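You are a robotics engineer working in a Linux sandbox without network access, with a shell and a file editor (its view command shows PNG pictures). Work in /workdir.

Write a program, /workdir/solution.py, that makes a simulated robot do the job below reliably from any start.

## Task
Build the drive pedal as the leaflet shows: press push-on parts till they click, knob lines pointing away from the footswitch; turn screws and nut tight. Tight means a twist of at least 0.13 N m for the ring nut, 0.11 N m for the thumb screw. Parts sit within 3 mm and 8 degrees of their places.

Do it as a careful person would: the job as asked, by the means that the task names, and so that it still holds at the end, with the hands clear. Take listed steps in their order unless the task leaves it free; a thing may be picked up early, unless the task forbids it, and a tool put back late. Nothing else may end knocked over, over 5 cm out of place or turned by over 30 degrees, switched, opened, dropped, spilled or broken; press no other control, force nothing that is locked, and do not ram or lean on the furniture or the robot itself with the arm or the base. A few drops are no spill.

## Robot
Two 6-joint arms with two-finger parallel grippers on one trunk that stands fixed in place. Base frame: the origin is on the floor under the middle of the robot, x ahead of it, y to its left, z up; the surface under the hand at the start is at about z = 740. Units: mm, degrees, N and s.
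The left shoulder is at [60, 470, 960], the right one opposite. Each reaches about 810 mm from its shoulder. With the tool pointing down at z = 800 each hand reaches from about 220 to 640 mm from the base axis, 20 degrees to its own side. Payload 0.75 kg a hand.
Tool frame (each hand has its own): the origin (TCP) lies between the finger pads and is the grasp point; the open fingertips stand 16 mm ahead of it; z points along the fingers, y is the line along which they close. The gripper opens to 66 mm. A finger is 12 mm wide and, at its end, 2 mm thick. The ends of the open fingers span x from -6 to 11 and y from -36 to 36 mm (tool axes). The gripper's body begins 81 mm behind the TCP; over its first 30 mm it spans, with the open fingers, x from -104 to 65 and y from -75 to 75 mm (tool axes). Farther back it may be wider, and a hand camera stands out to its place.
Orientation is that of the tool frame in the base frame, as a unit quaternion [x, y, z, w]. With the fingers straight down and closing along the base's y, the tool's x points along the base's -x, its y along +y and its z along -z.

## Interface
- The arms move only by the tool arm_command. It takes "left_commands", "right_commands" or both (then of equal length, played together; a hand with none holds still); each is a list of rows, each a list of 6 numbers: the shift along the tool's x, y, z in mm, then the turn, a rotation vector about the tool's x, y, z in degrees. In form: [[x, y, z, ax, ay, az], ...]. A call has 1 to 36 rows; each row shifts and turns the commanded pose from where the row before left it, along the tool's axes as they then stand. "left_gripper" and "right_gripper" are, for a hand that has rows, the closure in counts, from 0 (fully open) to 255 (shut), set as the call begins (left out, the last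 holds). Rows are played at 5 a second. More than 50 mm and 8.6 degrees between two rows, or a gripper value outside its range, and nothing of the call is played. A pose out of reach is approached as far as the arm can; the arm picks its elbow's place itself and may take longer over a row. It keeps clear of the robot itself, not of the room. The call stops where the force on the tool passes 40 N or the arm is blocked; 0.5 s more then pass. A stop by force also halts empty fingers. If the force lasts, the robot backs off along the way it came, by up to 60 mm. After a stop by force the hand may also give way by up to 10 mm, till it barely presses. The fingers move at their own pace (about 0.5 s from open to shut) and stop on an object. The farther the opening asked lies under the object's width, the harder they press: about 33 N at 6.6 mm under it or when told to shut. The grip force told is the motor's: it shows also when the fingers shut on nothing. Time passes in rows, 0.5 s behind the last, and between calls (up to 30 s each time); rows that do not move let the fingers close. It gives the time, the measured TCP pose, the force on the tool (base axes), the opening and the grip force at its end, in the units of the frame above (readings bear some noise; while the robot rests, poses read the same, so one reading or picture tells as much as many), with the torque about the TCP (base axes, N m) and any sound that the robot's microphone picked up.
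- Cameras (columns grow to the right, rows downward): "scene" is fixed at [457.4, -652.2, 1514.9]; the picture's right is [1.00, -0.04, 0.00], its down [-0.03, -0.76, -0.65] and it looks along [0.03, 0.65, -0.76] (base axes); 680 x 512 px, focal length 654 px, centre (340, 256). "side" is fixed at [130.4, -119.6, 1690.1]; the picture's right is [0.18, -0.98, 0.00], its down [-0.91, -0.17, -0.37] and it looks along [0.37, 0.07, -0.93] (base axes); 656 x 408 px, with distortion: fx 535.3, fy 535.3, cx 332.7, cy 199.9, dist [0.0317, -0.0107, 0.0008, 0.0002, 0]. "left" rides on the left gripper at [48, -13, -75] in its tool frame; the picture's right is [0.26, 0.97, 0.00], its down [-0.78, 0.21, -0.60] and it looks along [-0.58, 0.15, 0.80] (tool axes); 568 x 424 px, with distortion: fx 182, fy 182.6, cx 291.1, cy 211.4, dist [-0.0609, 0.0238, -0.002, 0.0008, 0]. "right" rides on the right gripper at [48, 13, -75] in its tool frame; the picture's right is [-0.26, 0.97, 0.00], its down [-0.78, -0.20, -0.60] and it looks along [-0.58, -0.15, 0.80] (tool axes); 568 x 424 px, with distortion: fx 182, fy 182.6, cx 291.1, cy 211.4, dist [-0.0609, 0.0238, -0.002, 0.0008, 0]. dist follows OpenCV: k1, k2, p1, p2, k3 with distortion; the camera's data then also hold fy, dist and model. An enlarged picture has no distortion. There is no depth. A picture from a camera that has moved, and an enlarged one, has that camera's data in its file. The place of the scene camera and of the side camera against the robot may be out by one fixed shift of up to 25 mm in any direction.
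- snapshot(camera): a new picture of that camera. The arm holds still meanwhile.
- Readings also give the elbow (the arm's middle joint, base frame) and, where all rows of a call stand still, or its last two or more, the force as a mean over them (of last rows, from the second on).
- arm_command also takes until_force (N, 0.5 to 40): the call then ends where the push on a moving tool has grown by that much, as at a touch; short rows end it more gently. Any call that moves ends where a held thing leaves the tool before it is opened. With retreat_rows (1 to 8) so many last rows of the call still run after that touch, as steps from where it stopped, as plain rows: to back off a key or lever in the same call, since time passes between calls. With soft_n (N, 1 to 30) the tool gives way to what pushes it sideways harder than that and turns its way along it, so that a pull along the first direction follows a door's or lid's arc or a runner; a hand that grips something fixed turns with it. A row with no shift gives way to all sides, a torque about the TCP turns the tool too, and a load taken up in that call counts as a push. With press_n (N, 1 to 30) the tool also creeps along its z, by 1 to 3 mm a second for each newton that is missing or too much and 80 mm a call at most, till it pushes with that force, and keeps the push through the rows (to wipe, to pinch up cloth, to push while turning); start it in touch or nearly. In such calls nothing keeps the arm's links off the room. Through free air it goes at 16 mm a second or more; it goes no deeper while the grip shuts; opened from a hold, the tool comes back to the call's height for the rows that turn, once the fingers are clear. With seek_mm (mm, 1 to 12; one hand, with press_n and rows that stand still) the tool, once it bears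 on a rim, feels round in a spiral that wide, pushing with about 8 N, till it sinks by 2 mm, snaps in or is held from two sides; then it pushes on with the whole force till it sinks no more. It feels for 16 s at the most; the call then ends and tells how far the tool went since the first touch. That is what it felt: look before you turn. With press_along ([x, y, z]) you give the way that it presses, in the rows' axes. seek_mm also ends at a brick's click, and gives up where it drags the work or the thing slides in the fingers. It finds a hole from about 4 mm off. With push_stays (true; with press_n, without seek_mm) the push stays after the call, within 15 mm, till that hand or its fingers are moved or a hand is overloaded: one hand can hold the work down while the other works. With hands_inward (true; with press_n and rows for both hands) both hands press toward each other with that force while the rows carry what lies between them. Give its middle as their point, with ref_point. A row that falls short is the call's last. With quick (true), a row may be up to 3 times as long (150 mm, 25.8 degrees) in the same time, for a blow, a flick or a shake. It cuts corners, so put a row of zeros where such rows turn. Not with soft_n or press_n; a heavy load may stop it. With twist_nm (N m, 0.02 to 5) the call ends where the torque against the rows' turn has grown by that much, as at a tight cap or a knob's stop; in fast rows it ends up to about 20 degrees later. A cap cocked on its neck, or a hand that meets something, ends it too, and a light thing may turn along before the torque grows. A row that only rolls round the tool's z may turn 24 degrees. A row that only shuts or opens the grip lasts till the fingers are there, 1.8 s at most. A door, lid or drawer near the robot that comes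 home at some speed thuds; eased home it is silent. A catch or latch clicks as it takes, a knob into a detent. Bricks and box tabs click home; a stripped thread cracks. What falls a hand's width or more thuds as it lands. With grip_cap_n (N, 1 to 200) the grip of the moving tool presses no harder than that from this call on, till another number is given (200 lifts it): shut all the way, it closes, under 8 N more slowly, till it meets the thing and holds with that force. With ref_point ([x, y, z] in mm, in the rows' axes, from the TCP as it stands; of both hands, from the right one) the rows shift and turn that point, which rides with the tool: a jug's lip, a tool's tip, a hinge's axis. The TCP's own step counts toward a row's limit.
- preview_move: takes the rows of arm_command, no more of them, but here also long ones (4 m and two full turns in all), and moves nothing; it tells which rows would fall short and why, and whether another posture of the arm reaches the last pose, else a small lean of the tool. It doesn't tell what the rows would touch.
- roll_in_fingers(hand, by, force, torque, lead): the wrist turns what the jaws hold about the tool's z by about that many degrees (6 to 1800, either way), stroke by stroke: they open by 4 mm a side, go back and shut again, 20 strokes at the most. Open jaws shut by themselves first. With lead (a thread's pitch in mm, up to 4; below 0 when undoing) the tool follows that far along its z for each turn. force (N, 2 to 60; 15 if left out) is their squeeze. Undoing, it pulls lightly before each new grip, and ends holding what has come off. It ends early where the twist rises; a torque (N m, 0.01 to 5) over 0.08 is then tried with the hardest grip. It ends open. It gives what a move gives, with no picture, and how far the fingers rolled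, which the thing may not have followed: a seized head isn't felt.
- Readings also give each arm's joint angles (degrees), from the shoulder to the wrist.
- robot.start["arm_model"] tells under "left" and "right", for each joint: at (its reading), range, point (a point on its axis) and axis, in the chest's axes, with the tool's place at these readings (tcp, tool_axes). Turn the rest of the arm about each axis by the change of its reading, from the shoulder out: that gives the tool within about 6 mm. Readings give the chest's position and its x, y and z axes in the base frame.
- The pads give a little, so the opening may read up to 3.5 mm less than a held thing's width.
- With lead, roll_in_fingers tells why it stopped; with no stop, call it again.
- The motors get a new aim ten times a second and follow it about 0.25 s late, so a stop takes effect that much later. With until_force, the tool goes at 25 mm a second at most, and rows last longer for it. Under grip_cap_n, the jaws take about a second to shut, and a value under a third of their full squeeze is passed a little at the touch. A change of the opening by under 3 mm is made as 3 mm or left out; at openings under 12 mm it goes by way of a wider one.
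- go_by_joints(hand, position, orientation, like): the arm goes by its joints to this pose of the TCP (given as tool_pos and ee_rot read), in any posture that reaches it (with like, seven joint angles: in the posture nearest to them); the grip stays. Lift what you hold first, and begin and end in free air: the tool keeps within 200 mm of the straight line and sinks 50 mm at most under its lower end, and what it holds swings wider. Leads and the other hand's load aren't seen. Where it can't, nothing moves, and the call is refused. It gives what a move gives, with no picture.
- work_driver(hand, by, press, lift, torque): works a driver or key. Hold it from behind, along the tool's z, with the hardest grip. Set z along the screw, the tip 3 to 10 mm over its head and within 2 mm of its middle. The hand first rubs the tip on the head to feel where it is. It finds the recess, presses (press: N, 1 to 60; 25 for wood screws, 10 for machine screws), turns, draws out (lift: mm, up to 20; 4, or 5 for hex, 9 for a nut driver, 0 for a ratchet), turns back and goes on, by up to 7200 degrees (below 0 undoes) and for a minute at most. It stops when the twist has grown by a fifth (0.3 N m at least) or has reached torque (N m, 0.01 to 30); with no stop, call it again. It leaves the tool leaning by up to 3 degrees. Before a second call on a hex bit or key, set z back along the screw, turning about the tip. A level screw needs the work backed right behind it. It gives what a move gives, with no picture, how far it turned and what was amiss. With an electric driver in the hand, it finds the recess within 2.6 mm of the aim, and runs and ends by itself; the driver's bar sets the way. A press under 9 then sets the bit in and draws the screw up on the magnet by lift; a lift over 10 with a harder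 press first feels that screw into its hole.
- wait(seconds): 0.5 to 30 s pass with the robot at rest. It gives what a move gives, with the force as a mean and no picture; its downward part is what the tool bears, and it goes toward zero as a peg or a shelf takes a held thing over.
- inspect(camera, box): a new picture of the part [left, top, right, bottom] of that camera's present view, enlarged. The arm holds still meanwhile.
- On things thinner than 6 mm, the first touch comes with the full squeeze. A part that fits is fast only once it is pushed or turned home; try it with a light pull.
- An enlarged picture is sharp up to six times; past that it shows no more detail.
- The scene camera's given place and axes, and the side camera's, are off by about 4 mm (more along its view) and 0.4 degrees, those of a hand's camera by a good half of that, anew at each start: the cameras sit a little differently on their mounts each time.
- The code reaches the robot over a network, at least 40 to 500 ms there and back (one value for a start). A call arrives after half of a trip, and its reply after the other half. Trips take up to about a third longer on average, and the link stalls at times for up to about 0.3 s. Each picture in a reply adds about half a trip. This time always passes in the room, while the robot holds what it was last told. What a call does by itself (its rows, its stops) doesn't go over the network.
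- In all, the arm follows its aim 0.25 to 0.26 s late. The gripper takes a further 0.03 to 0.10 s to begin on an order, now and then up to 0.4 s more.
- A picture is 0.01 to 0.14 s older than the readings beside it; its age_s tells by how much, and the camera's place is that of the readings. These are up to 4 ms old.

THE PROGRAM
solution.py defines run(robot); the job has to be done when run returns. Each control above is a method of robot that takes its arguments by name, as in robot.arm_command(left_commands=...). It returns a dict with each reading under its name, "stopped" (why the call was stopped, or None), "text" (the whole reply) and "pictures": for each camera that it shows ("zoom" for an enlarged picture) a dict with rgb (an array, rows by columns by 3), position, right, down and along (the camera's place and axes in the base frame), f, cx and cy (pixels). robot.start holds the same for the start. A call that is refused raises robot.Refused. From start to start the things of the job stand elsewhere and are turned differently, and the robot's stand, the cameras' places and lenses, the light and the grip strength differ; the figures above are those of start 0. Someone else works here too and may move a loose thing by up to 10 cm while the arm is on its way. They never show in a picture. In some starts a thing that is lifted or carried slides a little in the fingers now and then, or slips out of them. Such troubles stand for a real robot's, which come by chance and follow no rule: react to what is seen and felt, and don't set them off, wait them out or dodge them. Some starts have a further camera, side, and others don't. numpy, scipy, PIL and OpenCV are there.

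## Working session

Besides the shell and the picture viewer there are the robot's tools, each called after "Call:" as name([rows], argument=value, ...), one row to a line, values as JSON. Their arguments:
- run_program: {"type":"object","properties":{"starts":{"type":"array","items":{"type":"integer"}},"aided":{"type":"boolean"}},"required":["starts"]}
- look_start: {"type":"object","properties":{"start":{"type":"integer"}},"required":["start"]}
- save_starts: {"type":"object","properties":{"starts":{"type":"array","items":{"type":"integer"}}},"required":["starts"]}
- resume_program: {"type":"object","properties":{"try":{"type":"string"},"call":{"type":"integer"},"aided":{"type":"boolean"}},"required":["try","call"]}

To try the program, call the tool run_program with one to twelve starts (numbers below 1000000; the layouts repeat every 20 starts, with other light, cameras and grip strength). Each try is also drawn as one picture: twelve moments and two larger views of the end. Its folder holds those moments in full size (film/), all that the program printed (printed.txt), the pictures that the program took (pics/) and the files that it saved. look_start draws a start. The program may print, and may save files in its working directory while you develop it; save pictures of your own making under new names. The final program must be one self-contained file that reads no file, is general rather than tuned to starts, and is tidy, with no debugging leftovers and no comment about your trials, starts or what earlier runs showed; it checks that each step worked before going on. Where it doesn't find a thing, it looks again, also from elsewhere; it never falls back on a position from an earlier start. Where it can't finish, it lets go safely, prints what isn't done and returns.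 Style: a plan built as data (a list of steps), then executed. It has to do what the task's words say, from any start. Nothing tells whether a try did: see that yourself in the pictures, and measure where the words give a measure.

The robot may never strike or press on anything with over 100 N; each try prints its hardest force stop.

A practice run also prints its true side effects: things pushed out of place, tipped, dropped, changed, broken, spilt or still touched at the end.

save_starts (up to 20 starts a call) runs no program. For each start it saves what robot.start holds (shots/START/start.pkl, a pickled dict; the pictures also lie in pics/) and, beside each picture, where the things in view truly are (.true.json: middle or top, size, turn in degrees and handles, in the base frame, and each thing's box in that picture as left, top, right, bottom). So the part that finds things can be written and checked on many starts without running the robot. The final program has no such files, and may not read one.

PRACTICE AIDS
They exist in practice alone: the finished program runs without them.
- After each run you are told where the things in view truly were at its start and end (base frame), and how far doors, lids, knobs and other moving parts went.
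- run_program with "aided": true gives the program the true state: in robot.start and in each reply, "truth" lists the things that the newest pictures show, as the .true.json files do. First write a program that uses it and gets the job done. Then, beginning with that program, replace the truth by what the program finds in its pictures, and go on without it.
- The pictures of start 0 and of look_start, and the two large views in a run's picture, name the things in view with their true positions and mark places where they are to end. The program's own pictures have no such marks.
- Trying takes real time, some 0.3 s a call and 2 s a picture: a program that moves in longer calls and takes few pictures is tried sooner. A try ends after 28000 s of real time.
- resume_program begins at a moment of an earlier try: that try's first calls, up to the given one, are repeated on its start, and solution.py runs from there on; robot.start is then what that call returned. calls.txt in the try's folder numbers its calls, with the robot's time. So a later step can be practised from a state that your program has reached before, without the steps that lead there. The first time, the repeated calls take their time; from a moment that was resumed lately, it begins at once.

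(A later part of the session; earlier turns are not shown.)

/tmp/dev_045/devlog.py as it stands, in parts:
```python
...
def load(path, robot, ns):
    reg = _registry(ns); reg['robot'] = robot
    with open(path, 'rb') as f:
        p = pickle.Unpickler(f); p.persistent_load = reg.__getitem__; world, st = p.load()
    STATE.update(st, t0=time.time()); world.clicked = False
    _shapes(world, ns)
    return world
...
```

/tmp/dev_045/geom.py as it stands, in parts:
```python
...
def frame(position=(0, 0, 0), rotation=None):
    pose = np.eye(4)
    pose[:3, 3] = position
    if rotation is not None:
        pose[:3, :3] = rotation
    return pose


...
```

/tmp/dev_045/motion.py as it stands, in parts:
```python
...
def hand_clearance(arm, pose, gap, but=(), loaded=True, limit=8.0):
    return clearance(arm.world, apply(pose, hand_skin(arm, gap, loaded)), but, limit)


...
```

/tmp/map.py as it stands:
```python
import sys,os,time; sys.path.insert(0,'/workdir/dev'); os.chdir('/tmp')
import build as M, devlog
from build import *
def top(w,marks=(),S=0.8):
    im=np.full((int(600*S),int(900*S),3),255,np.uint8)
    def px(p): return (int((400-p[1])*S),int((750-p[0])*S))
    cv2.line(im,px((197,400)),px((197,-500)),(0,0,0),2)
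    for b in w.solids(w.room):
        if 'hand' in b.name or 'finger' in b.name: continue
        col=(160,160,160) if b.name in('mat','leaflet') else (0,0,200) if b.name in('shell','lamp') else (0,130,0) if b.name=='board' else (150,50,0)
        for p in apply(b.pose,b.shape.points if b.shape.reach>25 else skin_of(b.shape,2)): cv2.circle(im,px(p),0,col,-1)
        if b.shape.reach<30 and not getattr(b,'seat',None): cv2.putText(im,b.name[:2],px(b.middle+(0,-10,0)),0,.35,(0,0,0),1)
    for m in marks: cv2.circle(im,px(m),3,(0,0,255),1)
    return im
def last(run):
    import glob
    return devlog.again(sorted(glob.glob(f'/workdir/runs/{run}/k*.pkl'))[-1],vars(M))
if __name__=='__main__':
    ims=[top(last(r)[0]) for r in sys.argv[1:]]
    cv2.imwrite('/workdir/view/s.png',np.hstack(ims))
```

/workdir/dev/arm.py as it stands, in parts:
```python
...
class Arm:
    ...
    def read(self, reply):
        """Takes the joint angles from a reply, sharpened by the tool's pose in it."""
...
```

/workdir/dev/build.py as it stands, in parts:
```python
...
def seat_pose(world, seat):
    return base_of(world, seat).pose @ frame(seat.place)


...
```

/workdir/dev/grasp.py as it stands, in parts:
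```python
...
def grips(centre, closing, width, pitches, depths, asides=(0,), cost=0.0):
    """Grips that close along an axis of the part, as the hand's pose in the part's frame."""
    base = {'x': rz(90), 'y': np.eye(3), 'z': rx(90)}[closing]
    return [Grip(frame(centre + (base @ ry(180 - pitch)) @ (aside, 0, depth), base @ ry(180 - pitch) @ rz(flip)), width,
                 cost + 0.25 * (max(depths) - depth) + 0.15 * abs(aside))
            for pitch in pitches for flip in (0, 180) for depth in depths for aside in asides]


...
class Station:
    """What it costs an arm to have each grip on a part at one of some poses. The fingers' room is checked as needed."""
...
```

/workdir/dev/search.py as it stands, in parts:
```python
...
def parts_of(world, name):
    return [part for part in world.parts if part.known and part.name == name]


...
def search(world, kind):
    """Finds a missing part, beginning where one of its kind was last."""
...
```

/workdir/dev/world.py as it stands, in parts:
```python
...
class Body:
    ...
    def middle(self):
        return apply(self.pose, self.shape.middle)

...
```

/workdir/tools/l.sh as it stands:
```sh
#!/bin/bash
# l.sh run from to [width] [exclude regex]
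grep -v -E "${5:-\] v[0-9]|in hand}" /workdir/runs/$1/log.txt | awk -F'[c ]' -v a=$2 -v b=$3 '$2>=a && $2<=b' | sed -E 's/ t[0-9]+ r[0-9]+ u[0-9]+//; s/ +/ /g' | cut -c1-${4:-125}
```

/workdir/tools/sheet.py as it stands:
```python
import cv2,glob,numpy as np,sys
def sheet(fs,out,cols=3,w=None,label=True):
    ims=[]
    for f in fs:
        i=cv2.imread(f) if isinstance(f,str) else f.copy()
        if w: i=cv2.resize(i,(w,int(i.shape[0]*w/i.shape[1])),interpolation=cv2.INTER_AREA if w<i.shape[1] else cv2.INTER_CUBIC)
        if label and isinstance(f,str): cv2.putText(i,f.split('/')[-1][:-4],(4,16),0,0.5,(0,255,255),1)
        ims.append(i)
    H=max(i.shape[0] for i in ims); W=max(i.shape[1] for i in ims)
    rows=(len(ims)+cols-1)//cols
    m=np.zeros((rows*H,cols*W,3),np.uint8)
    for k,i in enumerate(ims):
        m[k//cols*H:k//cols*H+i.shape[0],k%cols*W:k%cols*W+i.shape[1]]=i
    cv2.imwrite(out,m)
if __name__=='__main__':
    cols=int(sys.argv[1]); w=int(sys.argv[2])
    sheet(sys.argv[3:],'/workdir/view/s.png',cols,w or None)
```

Call:
run_program(starts=[87,84,93,82], aided=true)

```text
start 87: the program ran to its end; ended at 3225 s after 1609 calls; force stops 0; side effects: none; picture: runs/048_start87/film.png
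truly, at the start (base frame, mm): block battery middle [434.0, 211.0, 757.0], turned -36.0 degrees; circuit board middle [562.0, 153.0, 779.0], turned 96.0 degrees; pedal shell middle [530.0, 40.0, 766.0], turned -90.0 degrees; nylon washer middle [545.0, -150.0, 758.0], turned -90.0 degrees; transistor middle [654.0, -213.0, 745.0], turned 45.0 degrees; transistor middle [587.0, -259.0, 753.0], turned -92.0 degrees; transistor middle [527.0, -270.0, 753.0], turned 4.0 degrees; blue capacitor middle [660.0, -104.0, 745.0], turned -90.0 degrees; yellow capacitor middle [615.0, -282.0, 766.0], turned -90.0 degrees; red lamp middle [595.0, -328.0, 753.0], turned -16.0 degrees; ring nut middle [545.0, -205.0, 761.0], turned -90.0 degrees; footswitch cap middle [462.0, -197.0, 755.0], turned 76.0 degrees; pointer knob middle [341.0, -133.0, 748.0], turned 51.0 degrees; pointer knob middle [349.0, -305.0, 748.0], turned 175.0 degrees; pointer knob middle [388.0, -315.0, 748.0], turned 9.0 degrees; thumb screw middle [576.0, -207.0, 757.0], turned 87.0 degrees
truly, at the end (base frame, mm): block battery middle [357.0, 101.0, 757.0], turned -36.0 degrees; circuit board middle [464.0, -172.0, 787.0], turned -91.0 degrees; pedal shell middle [449.0, -172.0, 773.0], turned -91.0 degrees; nylon washer middle [415.0, -171.0, 791.0], turned -44.0 degrees; transistor middle [654.0, -213.0, 744.0], turned 45.0 degrees; transistor middle [509.0, -365.0, 754.0], turned 86.0 degrees; transistor middle [447.0, -381.0, 754.0], turned 2.0 degrees; blue capacitor middle [660.0, -104.0, 745.0], turned -90.0 degrees; yellow capacitor middle [535.0, -393.0, 766.0], turned -90.0 degrees; red lamp middle [516.0, -438.0, 753.0], turned -8.0 degrees; ring nut middle [415.0, -171.0, 797.0],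 turned 103.0 degrees; footswitch cap middle [382.0, -308.0, 755.0], turned 76.0 degrees; pointer knob middle [414.0, -249.0, 758.0], turned -92.0 degrees; pointer knob middle [378.0, -422.0, 758.0], turned -90.0 degrees; pointer knob middle [350.0, -261.0, 758.0], turned -72.0 degrees; thumb screw middle [539.0, -172.0, 761.0], turned 88.0 degrees

start 84: the program ran to its end; ended at 2390 s after 1163 calls; force stops 0; side effects: none; picture: runs/048_start84/film.png
truly, at the start (base frame, mm): block battery middle [444.0, 213.0, 757.0], turned -38.0 degrees; circuit board middle [559.0, 121.0, 780.0], turned -96.0 degrees; pedal shell middle [530.0, 40.0, 766.0], turned -90.0 degrees; nylon washer middle [545.0, -150.0, 758.0], turned -90.0 degrees; transistor middle [571.0, -129.0, 754.0], turned -9.0 degrees; transistor middle [529.0, -136.0, 754.0], turned -28.0 degrees; transistor middle [656.0, -139.0, 745.0], turned -147.0 degrees; blue capacitor middle [572.0, -255.0, 754.0], turned 33.0 degrees; yellow capacitor middle [583.0, -305.0, 754.0], turned 24.0 degrees; red lamp middle [642.0, -310.0, 753.0], turned -115.0 degrees; ring nut middle [545.0, -205.0, 761.0], turned -90.0 degrees; footswitch cap middle [364.0, -198.0, 746.0], turned 9.0 degrees; pointer knob middle [434.0, -221.0, 757.0], turned 138.0 degrees; pointer knob middle [473.0, -334.0, 757.0], turned -176.0 degrees; pointer knob middle [500.0, -280.0, 757.0], turned 125.0 degrees; thumb screw middle [582.0, -170.0, 757.0], turned 172.0 degrees
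truly, at the end (base frame, mm): block battery middle [367.0, 105.0, 757.0], turned -39.0 degrees; circuit board middle [461.0, -171.0, 787.0], turned -92.0 degrees; pedal shell middle [446.0, -171.0, 773.0], turned -91.0 degrees; nylon washer middle [412.0, -169.0, 791.0], turned 49.0 degrees; transistor middle [490.0, -234.0, 754.0], turned 70.0 degrees; transistor middle [450.0, -242.0, 754.0], turned 47.0 degrees; transistor middle [656.0, -139.0, 745.0], turned -147.0 degrees; blue capacitor middle [491.0, -366.0, 754.0], turned -50.0 degrees; yellow capacitor middle [498.0, -410.0, 754.0], turned 119.0 degrees; red lamp middle [346.0, -274.0, 753.0], turned 90.0 degrees; ring nut middle [412.0, -170.0, 797.0], turned -47.0 degrees; footswitch cap middle [347.0, -394.0, 755.0], turned -74.0 degrees; pointer knob middle [350.0, -331.0, 757.0], turned 138.0 degrees; pointer knob middle [390.0, -444.0, 757.0], turned -176.0 degrees; pointer knob middle [417.0, -390.0, 757.0], turned 125.0 degrees; thumb screw middle [356.0, -169.0, 761.0], turned 145.0 degrees

start 93: the program ran to its end; ended at 2682 s after 1256 calls; force stops 0; side effects: none; picture: runs/048_start93/film.png
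truly, at the start (base frame, mm): block battery middle [405.0, 161.0, 755.0], turned -140.0 degrees; circuit board middle [518.0, 159.0, 779.0], turned 81.0 degrees; pedal shell middle [530.0, 40.0, 766.0], turned -90.0 degrees; nylon washer middle [545.0, -150.0, 758.0], turned -90.0 degrees; transistor middle [540.0, -173.0, 753.0], turned -6.0 degrees; transistor middle [575.0, -279.0, 753.0], turned -26.0 degrees; transistor middle [692.0, -245.0, 745.0], turned 47.0 degrees; blue capacitor middle [597.0, -174.0, 754.0], turned -2.0 degrees; yellow capacitor middle [653.0, -338.0, 745.0], turned 165.0 degrees; red lamp middle [615.0, -320.0, 770.0], turned -90.0 degrees; ring nut middle [545.0, -205.0, 761.0], turned -90.0 degrees; footswitch cap middle [339.0, -108.0, 746.0], turned -18.0 degrees; pointer knob middle [448.0, -144.0, 757.0], turned 68.0 degrees; pointer knob middle [448.0, -258.0, 757.0], turned -139.0 degrees; pointer knob middle [394.0, -317.0, 749.0], turned -89.0 degrees; thumb screw middle [646.0, -189.0, 757.0], turned -134.0 degrees
truly, at the end (base frame, mm): block battery middle [357.0, 5.0, 757.0], turned -91.0 degrees; circuit board middle [468.0, -169.0, 787.0], turned -91.0 degrees; pedal shell middle [453.0, -169.0, 773.0], turned -91.0 degrees; nylon washer middle [418.0, -168.0, 791.0], turned -159.0 degrees; transistor middle [467.0, -281.0, 754.0], turned -5.0 degrees; transistor middle [503.0, -388.0, 754.0], turned -23.0 degrees; transistor middle [692.0, -245.0, 745.0], turned 47.0 degrees; blue capacitor middle [518.0, -282.0, 754.0], turned 0.0 degrees; yellow capacitor middle [653.0, -338.0, 745.0], turned 165.0 degrees; red lamp middle [536.0, -428.0, 770.0], turned -90.0 degrees; ring nut middle [418.0, -168.0, 797.0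], turned -117.0 degrees; footswitch cap middle [354.0, -432.0, 755.0], turned 31.0 degrees; pointer knob middle [369.0, -252.0, 757.0], turned 68.0 degrees; pointer knob middle [370.0, -365.0, 757.0], turned -139.0 degrees; pointer knob middle [413.0, -324.0, 758.0], turned 144.0 degrees; thumb screw middle [363.0, -167.0, 761.0], turned -89.0 degrees

start 82: the program ran to its end; ended at 2550 s after 1221 calls; force stops 0; side effects: none; picture: runs/048_start82/film.png
truly, at the start (base frame, mm): block battery middle [446.0, 149.0, 757.0], turned 34.0 degrees; circuit board middle [530.0, 76.0, 781.0], turned -90.0 degrees; pedal shell middle [530.0, -10.0, 766.0], turned -90.0 degrees; nylon washer middle [545.0, -200.0, 758.0], turned -90.0 degrees; transistor middle [660.0, -333.0, 745.0], turned 166.0 degrees; transistor middle [643.0, -191.0, 753.0], turned 128.0 degrees; transistor middle [541.0, -225.0, 753.0], turned 84.0 degrees; blue capacitor middle [658.0, -255.0, 745.0], turned 104.0 degrees; yellow capacitor middle [615.0, -332.0, 766.0], turned -90.0 degrees; red lamp middle [581.0, -335.0, 753.0], turned 39.0 degrees; ring nut middle [545.0, -255.0, 761.0], turned -90.0 degrees; footswitch cap middle [387.0, -270.0, 746.0], turned -167.0 degrees; pointer knob middle [500.0, -208.0, 757.0], turned -175.0 degrees; pointer knob middle [513.0, -356.0, 757.0], turned 154.0 degrees; pointer knob middle [458.0, -418.0, 748.0], turned 149.0 degrees; thumb screw middle [686.0, -272.0, 748.0], turned -149.0 degrees
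truly, at the end (base frame, mm): block battery middle [371.0, 74.0, 757.0], turned 33.0 degrees; circuit board middle [463.0, -188.0, 787.0], turned -91.0 degrees; pedal shell middle [448.0, -188.0, 773.0], turned -91.0 degrees; nylon washer middle [414.0, -187.0, 791.0], turned 23.0 degrees; transistor middle [660.0, -333.0, 745.0], turned 166.0 degrees; transistor middle [350.0, -385.0, 754.0], turned -1.0 degrees; transistor middle [458.0, -302.0, 754.0], turned 83.0 degrees; blue capacitor middle [658.0, -255.0, 745.0], turned 104.0 degrees; yellow capacitor middle [531.0, -410.0, 766.0], turned -90.0 degrees; red lamp middle [503.0, -408.0, 753.0], turned 38.0 degrees; ring nut middle [414.0, -187.0, 797.0], turned -130.0 degrees; footswitch cap middle [360.0, -320.0, 760.0], turned 179.0 degrees; pointer knob middle [417.0, -285.0, 757.0], turned -175.0 degrees; pointer knob middle [430.0, -433.0, 757.0], turned 154.0 degrees; pointer knob middle [347.0, -451.0, 758.0], turned -92.0 degrees; thumb screw middle [358.0, -186.0, 761.0], turned 1.0 degrees
```

```bash
cd /workdir; for s in 87 84 93 82; do echo == $s; grep -E "probe|TROUBLE" runs/048_start$s/log.txt | grep -v " gap " | sed -E "s/^\[[^]]*\] probe //; s/'centre': \[[^,]*, [^,]*, //; s/'//g" | cut -c1-130; done; grep " text " runs/048_start87/log.txt | head -1 | cut -c1-1200
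```

```text
== 87
truth [{761.0], yaw: 112.0, tilt: 0, foot_top_z: [751.0, 771.0]}]
screw 1 tw  8 8 10 5 -2 4 9 17 10 13 10 11 8 14 7 4
screw 1 lag 7 7 1 -4 0 -4 6 4 6 5 3 4 4 5 4 -3
truth [{761.0], yaw: 103.0, tilt: 0, foot_top_z: [751.0, 771.0]}]
screw 1 tw  11 15 10 7 13 9 9 0 -4 1 10 12 13 12 8 10
screw 1 lag 7 11 7 5 6 7 -1 -2 0 -3 2 5 6 5 -1 2
truth [{761.0], yaw: 94.0, tilt: 0, foot_top_z: [751.0, 771.0]}]
screw 0 tw  5 -0 2 3 -2 3 1 4 1 -1 1 -2 2 2 5 1
screw 0 lag -5 -2 -2 3 -4 -4 2 -4 4 -0 4 -2 3 -4 5 -3
truth [{761.0], yaw: 94.0, tilt: 0, foot_top_z: [751.0, 771.0]}]
[c746 t1512 r2008 u163] TROUBLE the screw does not go in
[c852 t1721 r2295 u191] TROUBLE the screw does not go in
[c952 t1912 r2580 u210] TROUBLE the screw does not go in
truth []
screw 1 tw  13 12 11 14 4 -4 1 6 9 12 22 18 21 12
screw 1 lag 9 9 7 8 11 0 4 -0 2 12 9 10 10 11
truth []
screw 1 tw  20 15 11 5 17 7 4 10 8 4 12 18 18 14
screw 1 lag 14 15 10 5 7 7 -2 7 -5 1 3 6 10 8
truth []
screw 0 tw  -3 4 -3 0 -4 -4 2 5 -1 6 5 3 6 5
screw 0 lag -4 -1 -3 1 -6 -3 1 -0 -2 -4 -7 -6 -0 -4
truth []
[c1450 t2956 r4216 u265] TROUBLE the arm was stopped (stopped in row 14 (right hand): the held thing left the tool; the commanded 
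truth [{797.0], yaw: 115.0, tilt: 0, foot_top_z: [793.0, 801.0]}]
nut 1 tw  18 14 2 9 20 23 35 33 25 23 23 20 22 21 12 10 6 13 25 36 35 29 30 27 16 12 18 9 5 6 21 26
nut 1 lag 14 8 9 8 17 21 28 30 24 25 15 15 15 14 10 3 6 17 24 29 31 24 26 22 10 20 16 10 -1 11 15 17
truth [{797.0], yaw: 108.0, tilt: 0, foot_top_z: [793.0, 801.0]}]
nut 1 tw  22 14 15 10 8 9 9 23 27 37 31 24 26 18 18 19 8 6 5 14 26 36 32 27 27 24 18 20 18 6 3 11
nut 1 lag 20 12 15 7 4 7 12 20 22 32 26 20 24 13 7 13 5 -0 8 9 18 27 28 32 27 25 20 19 18 15 -0 13
truth [{797.0], yaw: 103.0, tilt: 0, foot_top_z: [793.0, 801.0]}]
nut 0 tw  5 -5 -1 4 -2 0 4 0 1 6 5 -1 4 1 6 5 7 -3 -1 4 1 -1 -0 -2 -2 5 3 1 -4 2 1 3
nut 0 lag 5 3 1 5 -1 8 4 9 4 4 0 -2 4 6 6 6 5 4 -2 9 8 6 3 4 4 2 5 4 6 4 7 8
truth [{797.0], yaw: 103.0, tilt: 0, foot_top_z: [793.0, 801.0]}]
== 84
truth []
screw 1 tw  8 14 11 11 15 12 11 9 6 5 7 3 9 11 14
screw 1 lag 3 5 5 12 4 5 7 7 3 -1 2 -2 4 3 7
truth []
screw 1 tw  -1 3 5 10 11 6 14 12 10 12 6 2 -1 7 11
screw 1 lag -1 -3 -0 4 3 0 3 5 1 4 -4 -2 -1 0 9
truth []
screw 0 tw  -0 5 3 -2 6 1 0 7 3 4 1 2 1 2 5
screw 0 lag 3 0 5 -2 4 -0 -3 -2 -1 4 3 -3 -6 -5 -2
truth []
truth [{761.0], yaw: 156.0, tilt: 0, foot_top_z: [751.0, 771.0]}]
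screw 1 tw  1 11 12 13 17 15 10 19 17 1 11 17 20 21 17 19
screw 1 lag 8 7 12 16 -1 2 8 2 3 2 -1 -1 2 9 4 4
truth [{761.0], yaw: 150.0, tilt: 0, foot_top_z: [751.0, 771.0]}]
screw 1 tw  -4 -4 20 13 14 17 10 21 20 19 4 16 16 20 18 11
screw 1 lag 5 -0 3 13 18 4 9 3 0 5 2 1 -3 4 4 -1
truth [{761.0], yaw: 145.0, tilt: 0, foot_top_z: [751.0, 771.0]}]
screw 0 tw  -1 -3 8 -4 -6 4 -7 -3 5 5 5 -4 4 8 5 9
screw 0 lag 0 -3 4 2 -4 -3 -6 -13 -1 -5 -15 2 -8 -6 -9 -8
truth [{761.0], yaw: 145.0, tilt: 0, foot_top_z: [751.0, 771.0]}]
truth [{797.0], yaw: -35.0, tilt: 0, foot_top_z: [793.0, 801.0]}]
nut 1 tw  33 35 35 22 18 25 11 9 11 10 14 30 35 32 34 25 24 29 14 20 10 11 10 23 26 31 34 29 21 24 21 16
nut 1 lag 26 21 19 14 11 11 9 9 4 11 12 19 17 21 16 18 12 15 14 12 10 -3 9 18 21 22 27 17 17 23 10 8
truth [{797.0], yaw: -41.0, tilt: 0, foot_top_z: [793.0, 801.0]}]
nut 1 tw  20 37 33 37 29 30 26 17 23 8 4 15 16 32 34 33 26 28 23 25 20 9 12 10 6 16 25 37 42 30 31 20
nut 1 lag 17 20 24 22 20 17 21 17 8 6 -2 4 11 15 24 23 16 16 10 14 10 3 7 6 8 14 20 27 26 22 24 21
truth [{797.0], yaw: -47.0, tilt: 0, foot_top_z: [793.0, 801.0]}]
nut 0 tw  6 4 -3 6 4 6 6 -0 9 -0 8 -3 7 0 4 3 8 8 3 -1 6 11 4 8 1 -0 -1 -0 -5 3 3 6
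nut 0 lag -0 2 1 0 -7 -2 -0 -3 -2 -2 -2 1 -0 0 -2 0 -1 -4 -5 -1 -4 2 -4 -3 6 3 2 2 -0 0 2 1
truth [{797.0], yaw: -47.0, tilt: 0, foot_top_z: [793.0, 801.0]}]
== 93
truth []
screw 1 tw  -1 1 1 9 11 18 16 14 7 5 8 4 4 6 9 15
screw 1 lag 1 -2 4 4 8 11 8 11 4 3 4 2 -2 4 4 7
truth []
screw 1 tw  8 3 0 3 9 8 10 14 11 11 6 6 0 3 4 7
screw 1 lag 7 -3 1 4 5 7 12 6 6 6 6 3 0 -4 -1 3
truth []
screw 0 tw  2 -0 1 4 3 1 4 2 -3 3 3 2 0 4 1 3
screw 0 lag 2 -2 1 4 0 2 5 1 -2 4 0 -0 3 -2 4 -3
truth []
truth [{761.0], yaw: -79.0, tilt: 0, foot_top_z: [751.0, 771.0]}]
screw 1 tw  15 12 10 13 5 6 8 4 12 22 21 22 21 23
screw 1 lag 10 7 15 14 11 3 -4 11 3 8 13 10 14 10
truth [{761.0], yaw: -84.0, tilt: 0, foot_top_z: [751.0, 771.0]}]
screw 1 tw  12 13 12 13 4 16 9 9 -8 17 13 18 17 15
screw 1 lag 11 9 0 0 10 1 5 -1 3 1 10 5 7 5
truth [{761.0], yaw: -88.0, tilt: 0, foot_top_z: [751.0, 771.0]}]
screw 0 tw  -1 -5 6 4 -1 5 -6 3 -1 10 6 2 5 -3
screw 0 lag -0 -4 3 -3 4 -6 -4 -11 1 -9 -7 -1 -13 -9
truth [{761.0], yaw: -88.0, tilt: 0, foot_top_z: [751.0, 771.0]}]
truth [{797.0], yaw: -106.0, tilt: 0, foot_top_z: [793.0, 801.0]}]
nut 1 tw  26 22 29 18 16 12 11 10 9 17 35 32 35 25 27 21 25 11 17 5 8 18 21 29 30 25 31 26 22 21 21 8
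nut 1 lag 19 17 21 16 12 4 8 2 14 12 22 21 22 21 17 11 17 8 9 8 8 12 22 24 20 20 19 14 13 12 10 10
truth [{797.0], yaw: -112.0, tilt: 0, foot_top_z: [793.0, 801.0]}]
nut 1 tw  36 35 33 24 26 25 13 22 4 8 9 23 27 38 28 29 25 26 22 16 12 11 7 15 27 30 28 33 31 22 16 13
nut 1 lag 26 25 20 16 18 13 7 11 8 7 6 20 19 32 21 22 25 15 17 11 9 10 8 7 20 21 22 21 18 23 18 14
truth [{797.0], yaw: -117.0, tilt: 0, foot_top_z: [793.0, 801.0]}]
nut 0 tw  -2 5 -0 -4 -0 5 4 1 2 5 0 -0 -2 -2 1 4 5 -1 1 -0 2 -2 5 4 -1 2 2 3 1 2 -3 4
nut 0 lag -1 -3 0 -1 -1 2 2 -0 2 3 -0 -1 1 -1 1 2 4 2 3 1 1 7 3 1 0 -1 -3 1 -4 -5 -2 -2
truth [{797.0], yaw: -117.0, tilt: 0, foot_top_z: [793.0, 801.0]}]
== 82
truth []
screw 1 tw  2 6 -0 5 7 12 14 14 13 11 9 10 12 5
screw 1 lag 1 2 -3 -2 5 7 7 10 9 2 6 6 7 0
truth []
screw 1 tw  17 12 14 6 3 12 8 5 15 15 18 18 11 12
screw 1 lag 6 10 7 2 -2 -2 2 4 3 5 8 7 6 7
truth []
screw 0 tw  5 4 4 3 1 3 3 1 -1 -2 -1 3 3 4
screw 0 lag -4 0 -2 -0 2 5 -1 2 -3 -0 -3 3 -0 -1
truth []
truth [{761.0], yaw: 11.0, tilt: 0, foot_top_z: [751.0, 771.0]}]
screw 1 tw  7 13 12 9 19 6 17 14 17 23 14 23 22 20
screw 1 lag 6 16 13 11 1 4 3 2 8 10 15 3 7 4
truth [{761.0], yaw: 6.0, tilt: 0, foot_top_z: [751.0, 771.0]}]
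screw 1 tw  8 17 8 15 9 23 5 14 13 15 18 20 31 23
screw 1 lag 12 17 13 14 13 6 13 -1 -4 -4 2 12 9 3
truth [{761.0], yaw: 1.0, tilt: 0, foot_top_z: [751.0, 771.0]}]
screw 0 tw  -3 -3 -9 -2 -1 -1 11 9 5 -1 8 -3 1 2
screw 0 lag -5 -12 3 -13 -4 -2 -5 2 -12 0 -7 -2 -11 4
truth [{761.0], yaw: 1.0, tilt: 0, foot_top_z: [751.0, 771.0]}]
truth [{797.0], yaw: -120.0, tilt: 0, foot_top_z: [793.0, 801.0]}]
nut 1 tw  12 18 7 13 19 29 36 38 29 30 21 18 17 14 15 4 11 21 27 39 25 36 27 23 20 13 14 6 8 9 22 34
nut 1 lag 10 5 4 8 10 23 26 25 17 18 15 10 16 9 4 -4 8 16 22 28 13 24 18 12 16 5 8 12 3 7 12 17
truth [{797.0], yaw: -126.0, tilt: 0, foot_top_z: [793.0, 801.0]}]
nut 1 tw  26 22 14 9 -1 10 19 29 43 29 24 28 27 24 14 14 10 7 16 21 32 38 36 28 27 27 19 17 17 2 3 23
nut 1 lag 14 12 3 3 -3 7 10 14 27 25 23 22 18 21 14 7 1 -1 10 12 18 21 23 23 24 18 11 9 9 3 -1 12
truth [{797.0], yaw: -130.0, tilt: 0, foot_top_z: [793.0, 801.0]}]
nut 0 tw  6 -6 -4 7 5 1 0 6 0 2 12 -4 0 4 4 7 7 5 8 1 -1 -4 -5 0 -0 -4 3 4 -6 -0 0 5
nut 0 lag 1 -4 0 -4 1 3 -5 -2 -7 -6 -1 1 -3 3 3 -0 1 3 3 3 -2 -3 -4 -4 3 -4 -1 1 -3 2 -1 3
truth [{797.0], yaw: -130.0, tilt: 0, foot_top_z: [793.0, 801.0]}]
[c595 t1235 r1552 u139] text clock: 1234.8 | left_tool_pos: [335.8, 436.8, 915.7] | left_ee_rot: [0.015, 1.0, -0.003, 0.009] | left_wrist_force: [-0.9, 0.4, 0.0] | left_mean force: [-0.16, -0.09, -0.06] | left_moment: [0.01, 0.01, -0.02] | left_finger_gap: 65.9 | left_finger_force: 0.1 | left_joint angles: [6.7, -8.6, 0.0, 128.6, 0.3, 58.9, 4.8] | left_elbow: [74.1, 468.0, 1266.0] | right_tool_pos: [477.4, -168.6, 776.2] | right_ee_rot: [0.19, 0.966, 0.047, -0.171] | right_wrist_force: [14.6, 8.2, -2.6] | right_mean force: [14.03, 8.1, -3.39] | right_moment: [-0.08, 0.16, 0.06] | right_finger_gap: 22.6 | right_finger_force: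 0.0 | right_joint angles: [29.4, 54.1, 0.0, 60.4, 17.2, 78.0, 46.2] | right_elbow: [302.0, -332.9, 1088.0] | right joints allow a turn about the tool's z of: [120.0, -220.0] | chest position: [-0.1, 0.2, 960.1] | chest axes: [[1.0, 0.0, 0.0], [0.0, 1.0, 0.0], [0.0, 0.0, 1.0]]
```

```bash
cd /workdir; grep -h "  ! " runs/04[578]_*/log.txt | sed -E 's/^\[[^]]*\] +//' | cut -c1-60 | sed -E 's/row [0-9]+/row/' | sort | uniq -c; python3 - <<'EOF'
import re
for s in (87,84,93,82):
    line=[]
    for l in open(f'/workdir/runs/048_start{s}/log.txt'):
        if ' strokes ' in l:
            if line: print(s,' '.join(line[-30:]))
            line=[]
        m=re.search(r'stroke \d+ twist (\S+)',l)
        if m: line.append(f'{100*float(m.group(1)):.0f}')
        m=re.search(r"(seen|probe truth).*'yaw': ([-\d.]+)",l)
        if m: line.append(f'<{m.group(1)[0]}{m.group(2)[:-2]}>')
    print(s,' '.join(line[-30:]))
EOF
sed -n '/def screw_shape/,/^def /p;/def shell_shape/,/^def /p;/def finger_corners/,/^def /p' dev/models.py
```

```text
    175 ! arm_command None snap
      1 ! arm_command stopped in row (left hand): the held thing 
      1 ! arm_command stopped in row (right hand): the arm was bl
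      1 ! arm_command stopped in row (right hand): the force on t
     13 ! arm_command stopped in row (right hand): the force on th
      2 ! arm_command stopped in row (right hand): the held thing
      6 ! arm_command stopped in row (right hand): the held thing 
87 0 2 <s176> -1 2 -5 -3 <s-16> -1 7 1 -3 <s151> -1 -0 4 -1 <s-41> -5 2 -1 18 <s129> 24 17 10 <p112> <p103> <p94> <p94>
87 12 2 1 4 -1 7 6 1 4 5 10 9 25 16 13 8 10 7 10 2 9 12 8 15 15 7 20 20 14 19
87 -3 <s48> 3 -0 1 5 <s24> 1 3 8 5 <s0> -2 -0 0 -0 <s-23> -0 -2 -3 2 <s-48> 2 1 -0 -0 <s-72> -1 30 28
87 35 <s120> 21 32 32 29 <s117> 27 34 <p115> <p108> <p103> <p103>
84 0 1 2 3 5 -6 0 -2 5 4 -1 -1 -2 -2 4 -0 7 9 2 1 6 2 2 12 16 11 15 18 21 21
84 2 6 12 <s179> 1 5 -2 9 <s-14> 11 3 9 0 <s152> 12 0 8 0 <s-41> 5 1 16 18 <s157> 18 23 <p156> <p150> <p145> <p145>
84 5 10 <s-146> -0 -4 10 2 <s-170> 6 6 6 8 <s168> -3 6 7 6 <s147> 7 30 13 16 <s-33> 15 14 12 <p-35> <p-41> <p-47> <p-47>
93 0 7 2 -1 -1 -2 4 -6 1 6 5 -3 3 1 5 2 7 -3 -0 -3 7 1 2 16 12 5 12 17 21 20
93 1 <s112> 8 14 3 -0 <s-57> 6 3 0 6 <s135> 9 3 4 6 <s-35> 22 9 5 7 <s-76> 16 18 19 21 <p-79> <p-84> <p-88> <p-88>
93 <s125> 1 3 2 0 <s101> -1 2 -1 -0 <s76> 5 7 -1 5 <s51> 5 15 21 15 <s-104> 11 11 17 10 <s-106> <p-106> <p-112> <p-117> <p-117>
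82 12 7 1 2 4 2 -2 3 6 4 7 6 11 9 1 2 -0 3 9 11 3 6 9 8 7 4 11 27 19 13
82 10 4 <s-143> -2 5 2 9 <s47> 25 12 8 11 <s18> 12 17 18 15 <s16> 14 20 11 14 <s13> 21 23 22 <p11> <p6> <p1> <p1>
82 4 <s133> 8 9 -1 4 <s108> 3 6 -1 5 <s83> 5 0 -0 6 <s57> 10 3 -2 6 <s33> 10 27 31 36 <p-120> <p-126> <p-130> <p-130>
def shell_shape():
    s = Shape().block(-80.8, 80.8, -29, 29, 0, 33.8, 4)
    for sign in (-1, 1):
        s.block(sign * 90 - 9, sign * 90 + 9, -15, 15, 0, 2.5, 2, foot=False).circle(sign * 90, 0, 2.6, 3.25)
    s.circle(-34, 0, 33.9, 6.37).circle(-11, 0, 33.9, 4.2)
    for x, y in POTS:
        s.circle(x + 15, y, 33.9, 3.6)
    return s


def battery_shape():
def screw_shape():
    head = Shape(0.7).rod(0, 0, 7.92, 0.5, 11.3, top=False).circle(0, 0, 11.9, 7.35).core(0, 0, 7.35, 0, 11.9)
    return head.core(0, 0, 2.5, -6.4, 0).core(0, 0, 1.5, -7.9, 0)


def washer_shape():
def finger_corners(depth, side):
    x0, x1, y0, y1 = finger_section(depth)
    return np.array([(x, side * y, -depth) for x, y in ((x0, y0), (x1, y0), (x1, y1), (x0, y1))])


def finger_shape(side):
```

```bash
cd /workdir; tools/l.sh 048_start87 690 760 150; ls runs/048_start87 | grep -c jpg; grep -E "\] v[0-9]+" runs/048_start87/log.txt | awk -F'[c ]' '$2>=690 && $2<=750' | cut -c1-90
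```

```text
[c691] lined up [-0. 0.18 0.46 0.33 0.08 -0.13]
[c692] enter 7.90 8.04 [ 1.14 0.71 8.04 0.13 -0.09 0.05] F [-11 -5 7] model [-17 -9 14]
[c693] enter 7.90 8.05 [ 1.37 0.7 8.05 0.11 -0.12 0.05] F [-10 -5 10] model [-15 -8 15]
[c699] lined up [ 0.3 0.25 0.54 0.19 -0.11 -0.06]
[c700] enter 7.90 8.41 [ 0.88 0.5 8.41 0.1 -0.23 -0.05] F [-9 -4 6] model [-21 -11 15]
[c701] enter 7.90 8.28 [ 1.12 0.62 8.28 0.1 -0.26 -0.06] F [-8 -3 8] model [-18 -10 15]
[c706] lined up [-0.35 0.25 0.11 0.03 -0.02 -0.08]
[c707] enter 7.90 8.38 [ 0.52 0.23 8.38 0.08 -0.18 -0.02] F [-9 -4 5] model [-24 -13 16]
[c708] enter 7.90 8.28 [ 0.72 0.11 8.28 0.04 -0.21 -0.03] F [-3 -1 9] model [-21 -12 16]
[c716] lined up [-0.37 0.39 0.16 -0.05 0.22 -0.32]
[c719] lined up [-0.02 -0.24 -0.02 0.04 -0.35 -0.06]
[c720] enter 7.90 8.28 [ 0.9 0.38 8.28 0.12 -0.14 0.1 ] F [-9 -6 6] model [-20 -11 15]
[c721] enter 7.90 8.27 [ 1.01 0.39 8.27 0.1 -0.2 0.04] F [-3 0 8] model [-17 -10 15]
[c728] lined up [0.37 0.4 0.46 0.01 0.06 0.03]
[c734] lined up [-0.16 0.13 -0.21 -0.06 -0.23 0.09]
[c735] enter 7.90 8.49 [ 0.43 0.02 8.49 -0.07 -0.29 -0.27] F [-9 -4 5] model [-20 -11 15]
[c736] enter 7.90 8.40 [ 0.65 0.08 8.4 -0.13 -0.26 -0.13] F [-4 0 9] model [-16 -9 14]
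[c742] lined up [-0.09 -0.26 -0.58 -0.03 -0.16 -0.15]
[c743] enter 7.90 8.43 [ 0.56 0.5 8.43 -0.12 0.04 -0.16] F [-10 -5 7] model [-11 -6 13]
[c744] enter 7.90 8.39 [ 0.63 0.51 8.39 -0.11 0.04 -0.17] F [-7 -4 8] model [-6 -3 12]
[c746] TROUBLE the screw does not go in
[c747] new end 5.32
[c760] direct screw 13.87
[c760] by stopover 1 5.22
[c760] take screw right cost 5.22 z [ 0.77 0. -0.64] [ 0.65 0. -0.76] [2.53 0. 4.88] [398.57 -49.5 757.41]
259
[c691 t1436 r1881 u161] v157 r mat:0.62/0.4 screw:0.79/1.2 chi 2
[c699 t1446 r1900 u161] v158 r mat:0.61/0.3 screw:0.81/1.1 chi 1
[c706 t1456 r1918 u162] v159 r mat:0.57/0.2 screw:0.80/0.8 chi 1
[c716 t1470 r1941 u162] v160 r mat:0.65/0.1 screw:0.79/0.8 chi 0
[c719 t1474 r1944 u162] v161 r mat:0.59/0.2 screw:0.81/0.7 chi 3
[c728 t1486 r1965 u162] v162 r mat:0.58/0.3 screw:0.81/0.6 chi 1
[c734 t1495 r1973 u163] v163 r mat:0.55/0.4 screw:0.77/0.4 chi 6
[c742 t1505 r1994 u163] v164 r mat:0.62/0.6 screw:0.78/0.4 chi 0
```

```bash
cd /workdir; cat > /tmp/t13.py <<'EOF'
exec(open('/tmp/map.py').read().split("if __name__")[0])
devlog.STATE['offline']=True
for run,st,x in (('048_start87','p13',90),('048_start87','p15',-90),('048_start82','p13',90),('048_start82','p15',-90)):
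    w=devlog.load(f'/workdir/runs/{run}/{st}.state',None,vars(M))
    part=[p for p in parts_of(w,'screw') if p.seat and p.seat.place[0]==x][0]
    seat=seat_pose(w,part.seat); spins=np.arange(0,360,2)
    print(run,st,part.middle.round())
    for arm in w.arms:
      for depth in (1.5,0):
       for aside in (3,1.5,0):
        out=[]
        for pitch in (0,10,20,30,40):
            opts=grips(9.5*EZ,'y',16,(pitch,),(depth,),(aside,))
            station=Station(arm,part,[seat@frame(rotation=rz(-s)) for s in spins],options=opts); best=0
            for grip,costs in zip(station.options,station.costs):
                hands=station.poses@grip.pose
                free=[np.isfinite(c) and hand_clearance(arm,h,grip.width+4,[part],False,2)>0.8 for h,c in zip(hands,costs)]
                n=0
                for f in free*2:
                    n=n+1 if f else 0; best=max(best,min(n,180))
            out.append(2*max(best-1,0))
        if max(out): print('  ',arm.side,'depth',depth,'aside',aside,out)
EOF
python3 /tmp/t13.py; sed -n '/def finger_section/,/^def /p' dev/models.py
```

```text
048_start87 p13 [ 466. -164.  762.]
   right depth 1.5 aside 3 [8, 28, 50, 24, 10]
   right depth 1.5 aside 1.5 [0, 20, 44, 20, 4]
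   right depth 1.5 aside 0 [0, 12, 36, 16, 0]
   right depth 0 aside 3 [8, 32, 52, 26, 14]
   right depth 0 aside 1.5 [0, 24, 46, 24, 10]
   right depth 0 aside 0 [0, 16, 38, 18, 2]
048_start87 p15 [ 358. -171.  761.]
   right depth 1.5 aside 3 [4, 24, 44, 40, 64]
   right depth 1.5 aside 1.5 [0, 16, 38, 36, 48]
   right depth 1.5 aside 0 [0, 8, 32, 32, 36]
   right depth 0 aside 3 [4, 28, 48, 42, 68]
   right depth 0 aside 1.5 [0, 20, 40, 38, 60]
   right depth 0 aside 0 [0, 12, 32, 36, 48]
048_start82 p13 [ 500. -199.  761.]
   right depth 1.5 aside 3 [6, 28, 42, 10, 0]
   right depth 1.5 aside 1.5 [0, 20, 40, 4, 0]
   right depth 1.5 aside 0 [0, 12, 34, 2, 0]
   right depth 0 aside 3 [8, 32, 44, 12, 2]
   right depth 0 aside 1.5 [0, 24, 44, 8, 0]
   right depth 0 aside 0 [0, 16, 36, 4, 0]
048_start82 p15 [ 358. -186.  761.]
   right depth 1.5 aside 3 [4, 24, 44, 42, 64]
   right depth 1.5 aside 1.5 [0, 16, 40, 40, 52]
   right depth 1.5 aside 0 [0, 8, 32, 32, 36]
   right depth 0 aside 3 [4, 28, 48, 44, 68]
   right depth 0 aside 1.5 [0, 20, 40, 42, 60]
   right depth 0 aside 0 [0, 12, 32, 38, 48]
def finger_section(depth):
    """The x and y bounds of a finger, so far behind its tip; y counts from the tip's inner edge."""
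    return -4.9 - 0.37 * depth, 5 + 0.197 * depth, -0.12 + 0.102 * depth, 1.4 + 0.448 * depth


def finger_corners(depth, side):
```

```bash
cd /workdir; tools/l.sh 048_start87 655 692 160; tools/l.sh 048_start87 760 1075 140 'enter|lined|\] v[0-9]|in hand|stroke|back|seen'; cd runs/048_start87; python3 ../../tools/sheet.py 3 520 v0157.jpg v0160.jpg v0164.jpg
```

```text
[c656] at grip [-0.66 -0.29 0.04 0.01 0.11 0.23] [ 0. 0. -0.]
[c657] gap 14.40 16
[c666] lined up [-0.15 0.19 -0.15 0.37 0.09 -0.04]
[c667] enter 7.90 7.60 [ 0.64 0.7 7.6 0.22 -0.22 0.1 ] F [-6 -2 6] model [-26 -14 16]
[c668] enter 7.90 7.38 [ 0.83 0.81 7.38 0.19 -0.27 0.05] F [-8 -2 6] model [-23 -12 16]
[c675] lined up [ 0.04 0.06 -0.01 0.16 0.08 -0.06]
[c676] enter 7.90 8.22 [ 0.65 0.29 8.22 0.15 -0.08 0.09] F [-12 -6 9] model [-24 -13 16]
[c677] enter 7.90 8.26 [ 0.95 0.28 8.26 0.09 -0.09 0.1 ] F [-11 -4 10] model [-20 -11 16]
[c685] lined up [-0.65 -0.45 -1.24 0.35 0.26 0.21]
[c691] lined up [-0. 0.18 0.46 0.33 0.08 -0.13]
[c692] enter 7.90 8.04 [ 1.14 0.71 8.04 0.13 -0.09 0.05] F [-11 -5 7] model [-17 -9 14]
[c760] direct screw 13.87
[c760] by stopover 1 5.22
[c760] take screw right cost 5.22 z [ 0.77 0. -0.64] [ 0.65 0. -0.76] [2.53 0. 4.88] [398.57 -49.5 757.41]
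[c767] at grip [ 0.35 0.11 0.18 -0.1 -0.03 -0.2 ] [-0. -0. 0.]
[c768] gap 14.40 16
[c852] TROUBLE the screw does not go in
[c853] new end 5.31
[c866] direct screw 16.21
[c866] by stopover 1 5.22
[c866] take screw right cost 5.22 z [ 0.77 0. -0.64] [ 0.65 0. -0.76] [2.53 0. 4.88] [397.57 -51.74 757.5 ]
[c872] at grip [ 0.36 0.41 -0.62 -0. -0.24 0.12] [-0. -0. 0.]
[c873] gap 14.40 16
[c952] TROUBLE the screw does not go in
[c953] new end 5.23
[c966] direct screw 12.00
[c966] by stopover 1 5.20
[c966] take screw right cost 5.20 z [ 0.77 0. -0.64] [ 0.65 -0.01 -0.76] [2.53 0. 4.88] [399. -50.13 758.26]
[c972] at grip [ 0.26 -0.74 -0.47 -0.16 0.11 -0.09] [-0. 0. 0.]
[c973] gap 14.40 16
[c985] sink 3 0.83 [-0.29 0. 0.83 -0.05 -0.01 0.01] F [-8 -3 9] model [-20 -11 16]
[c986] sink 3 0.83 [-0.11 0. 0.83 -0.04 -0.04 0.02] F [-7 -2 11] model [-19 -11 15]
[c987] set down [ 1.19 1.14 0.96 0.4 -0.27 0.54]
[c993] direct screw 0.76
[c993] take screw right cost 0.76 z [ 0.17 0. -0.98] [-0.16 -0.05 -0.99] [0.57 0. 3.75] [ 465.3 -372.41 765.3 ]
[c999] at grip [-0.53 -0.45 0.34 -0.38 -0.02 -0.3 ] [ 0. 0. -0.]
[c1000] gap 14.40 16
[c1013] sink 3 4.78 [ 0.18 0.11 4.78 0.05 -0.04 -0.05] F [-5 -5 14] model [ -9 -10 21]
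[c1014] down (0.47746877778094216, 4.885186076212904, 0.12474002055551203)
[c1017] sits screw 1.26 5.37 0.25 False
[c1022] at grip [-0.36 -0.44 -0.9 -0.1 0.09 -0.03] [-0. -0. 0.]
```

View /workdir/view/s.png

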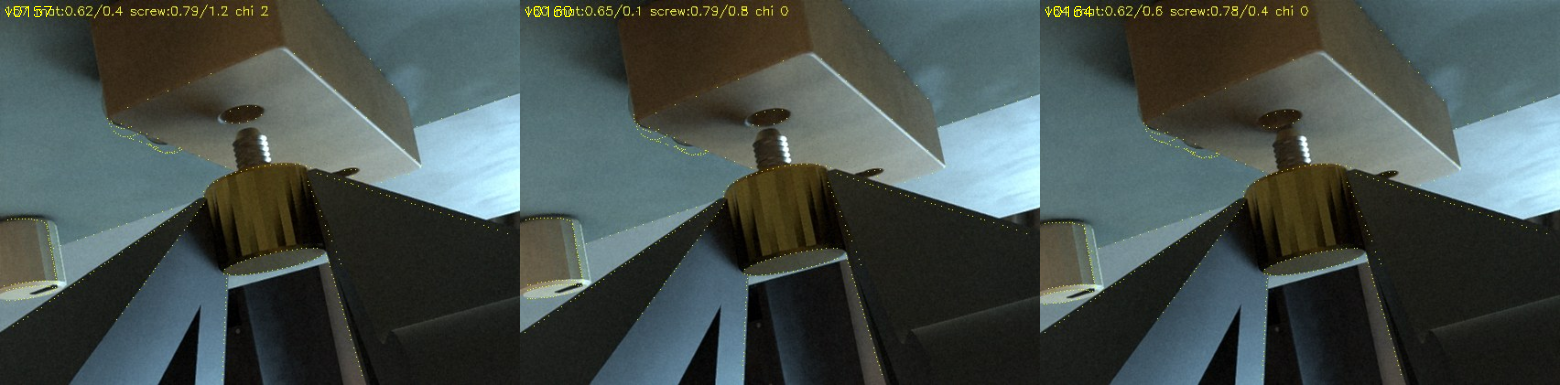

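```bash
cd /workdir; cat > /tmp/en.py <<'EOF'
import glob,re,sys,collections,numpy as np
stats=collections.defaultdict(list); det=[]
for f in sorted(glob.glob(f'/workdir/runs/{sys.argv[1]}/log.txt')):
    name=None; seq=[]
    for l in open(f):
        m=re.search(r'\] take (.*?) (left|right) cost',l)
        if m: name=m.group(1); seq=[]
        m=re.search(r'\[c(\d+).*\] enter (\S+) (\S+) \[(.*?)\]',l)
        if m: seq.append((float(m.group(2)),float(m.group(3)),*map(float,m.group(4).split()[:2]),int(m.group(1))))
        k='rack' if 'set down' in l else 'seat' if '] down (' in l else 'fail' if 'does not go in' in l else None
        if k and seq:
            for e in sorted({s[0] for s in seq}):
                ss=[s for s in seq if s[0]==e][1::2]
                stats[name,e,k].append(len(ss))
                if len(ss)>2: det.append((f.split('/')[-2],name,e,k,ss[0][-1],' '.join(f'({s[1]:.1f} {s[2]:.1f},{s[3]:.1f})' for s in ss)))
            seq=[]
for k in sorted(stats): print(k,len(stats[k]),dict(sorted(collections.Counter(stats[k]).items())))
for d in det: print(*d)
EOF
python3 /tmp/en.py '04[78]_*'
```

```text
('battery', 4.5, 'seat') 11 {1: 11}
('battery', 13.0, 'seat') 11 {1: 11}
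('blue capacitor', 4.6, 'seat') 10 {1: 6, 2: 4}
('board', 8.0, 'seat') 15 {1: 11, 2: 3, 4: 1}
('cap', 6.8, 'seat') 9 {1: 5, 2: 2, 4: 2}
('knob', 11.8, 'seat') 27 {1: 14, 2: 7, 3: 1, 4: 2, 5: 2, 7: 1}
('lamp', 4.6, 'seat') 10 {1: 8, 2: 2}
('nut', 8.0, 'seat') 13 {1: 9, 2: 2, 4: 2}
('nut', 17.8, 'seat') 13 {1: 13}
('screw', 7.9, 'fail') 3 {8: 3}
('screw', 7.9, 'rack') 25 {1: 22, 2: 1, 3: 1, 4: 1}
('screw', 7.9, 'seat') 28 {1: 27, 2: 1}
('shell', 15.0, 'seat') 14 {1: 14}
('shell', 23.0, 'seat') 14 {1: 14}
('transistor', 4.6, 'seat') 31 {1: 18, 2: 7, 3: 1, 4: 2, 5: 3}
('washer', 9.5, 'seat') 13 {1: 8, 2: 4, 4: 1}
('washer', 20.8, 'seat') 13 {1: 13}
('yellow capacitor', 4.6, 'seat') 10 {1: 10}
047_start84 transistor 4.6 seat 430 (4.2 0.8,0.5) (3.5 0.7,0.7) (4.6 1.9,0.8) (1.2 0.5,0.4)
047_start84 nut 8.0 seat 1367 (9.1 1.1,0.4) (9.3 -0.1,-0.5) (9.0 0.2,-0.4) (6.2 -0.3,-0.4)
047_start85 knob 11.8 seat 1601 (11.0 -0.1,-0.1) (10.5 -0.4,-0.4) (6.6 -1.1,-0.6)
047_start87 knob 11.8 seat 1501 (10.1 0.1,0.6) (9.9 0.2,-0.2) (10.0 -0.3,0.3) (10.1 -0.1,-0.1) (7.7 -0.5,0.1)
047_start88 transistor 4.6 seat 381 (4.5 0.8,0.9) (3.3 1.0,0.0) (1.3 0.6,0.3)
047_start89 transistor 4.6 seat 491 (4.0 0.5,0.8) (4.8 2.3,1.1) (4.6 1.6,1.1) (4.1 1.1,0.4) (1.4 0.8,0.8)
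047_start89 screw 7.9 rack 1071 (9.2 1.1,0.5) (9.4 2.2,-0.4) (9.4 2.1,-0.2) (5.0 1.1,0.5)
047_start89 cap 6.8 seat 1560 (7.7 0.8,0.2) (5.7 -0.8,-0.2) (7.5 0.9,-0.2) (4.0 -0.3,-1.0)
047_start90 washer 9.5 seat 1082 (11.1 0.0,0.1) (10.9 0.3,-0.1) (10.9 -0.1,-0.1) (3.6 -1.1,-0.7)
047_start90 knob 11.8 seat 1401 (11.3 0.6,0.3) (10.3 -0.8,-0.1) (10.8 -0.1,0.1) (10.7 0.4,0.0) (7.6 -1.3,0.1)
047_start92 transistor 4.6 seat 403 (3.5 0.9,0.5) (4.4 2.6,1.4) (4.7 2.5,2.1) (1.3 1.1,1.3)
047_start93 board 8.0 seat 352 (7.8 0.7,1.2) (7.7 0.5,1.4) (8.2 1.0,1.6) (5.7 0.5,0.8)
047_start93 transistor 4.6 seat 415 (4.8 2.6,0.8) (4.0 2.2,1.1) (3.5 1.4,0.7) (4.0 2.5,0.6) (1.4 1.7,0.5)
047_start93 nut 8.0 seat 1297 (8.2 0.7,0.3) (8.3 1.2,0.7) (8.4 0.5,1.0) (5.5 -0.1,0.6)
047_start93 cap 6.8 seat 1459 (8.1 0.3,0.2) (7.7 0.5,-0.0) (7.4 0.9,0.4) (3.1 -1.3,-0.3)
047_start93 knob 11.8 seat 1528 (11.4 0.5,-0.1) (11.0 0.2,0.0) (10.8 0.5,0.3) (5.4 -0.9,-0.6)
047_start93 knob 11.8 seat 1590 (10.9 0.8,0.3) (10.6 1.1,0.2) (10.4 0.8,0.2) (7.8 -0.5,-0.1)
047_start93 knob 11.8 seat 1665 (10.3 0.5,-0.3) (10.4 1.3,0.5) (10.5 0.7,-0.2) (9.7 0.3,0.0) (10.7 0.4,0.0) (10.8 0.2,-0.1) (5.9 -0.0,-0.7)
047_start94 transistor 4.6 seat 315 (4.3 1.2,0.4) (4.2 1.1,0.6) (3.5 0.9,0.6) (3.8 1.8,0.2) (1.6 1.4,0.7)
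048_start87 screw 7.9 rack 338 (7.8 1.2,0.3) (8.0 1.5,0.2) (2.6 1.2,0.3)
048_start87 screw 7.9 fail 668 (7.4 0.8,0.8) (8.3 0.9,0.3) (8.1 1.4,0.7) (8.3 1.1,0.6) (8.3 0.7,0.1) (8.3 1.0,0.4) (8.4 0.7,0.1) (8.4 0.6,0.5)
048_start87 screw 7.9 fail 791 (8.1 0.1,-0.1) (8.1 0.1,-0.3) (8.1 0.5,0.1) (8.1 0.2,0.2) (8.3 1.5,0.4) (8.3 0.6,0.3) (8.4 0.9,0.3) (8.1 0.8,0.2)
048_start87 screw 7.9 fail 884 (8.6 0.7,0.3) (8.4 0.9,0.3) (8.0 0.6,-0.1) (8.2 1.7,0.8) (8.3 1.2,0.6) (8.2 0.7,0.4) (8.5 1.2,0.3) (8.1 1.5,0.7)
```

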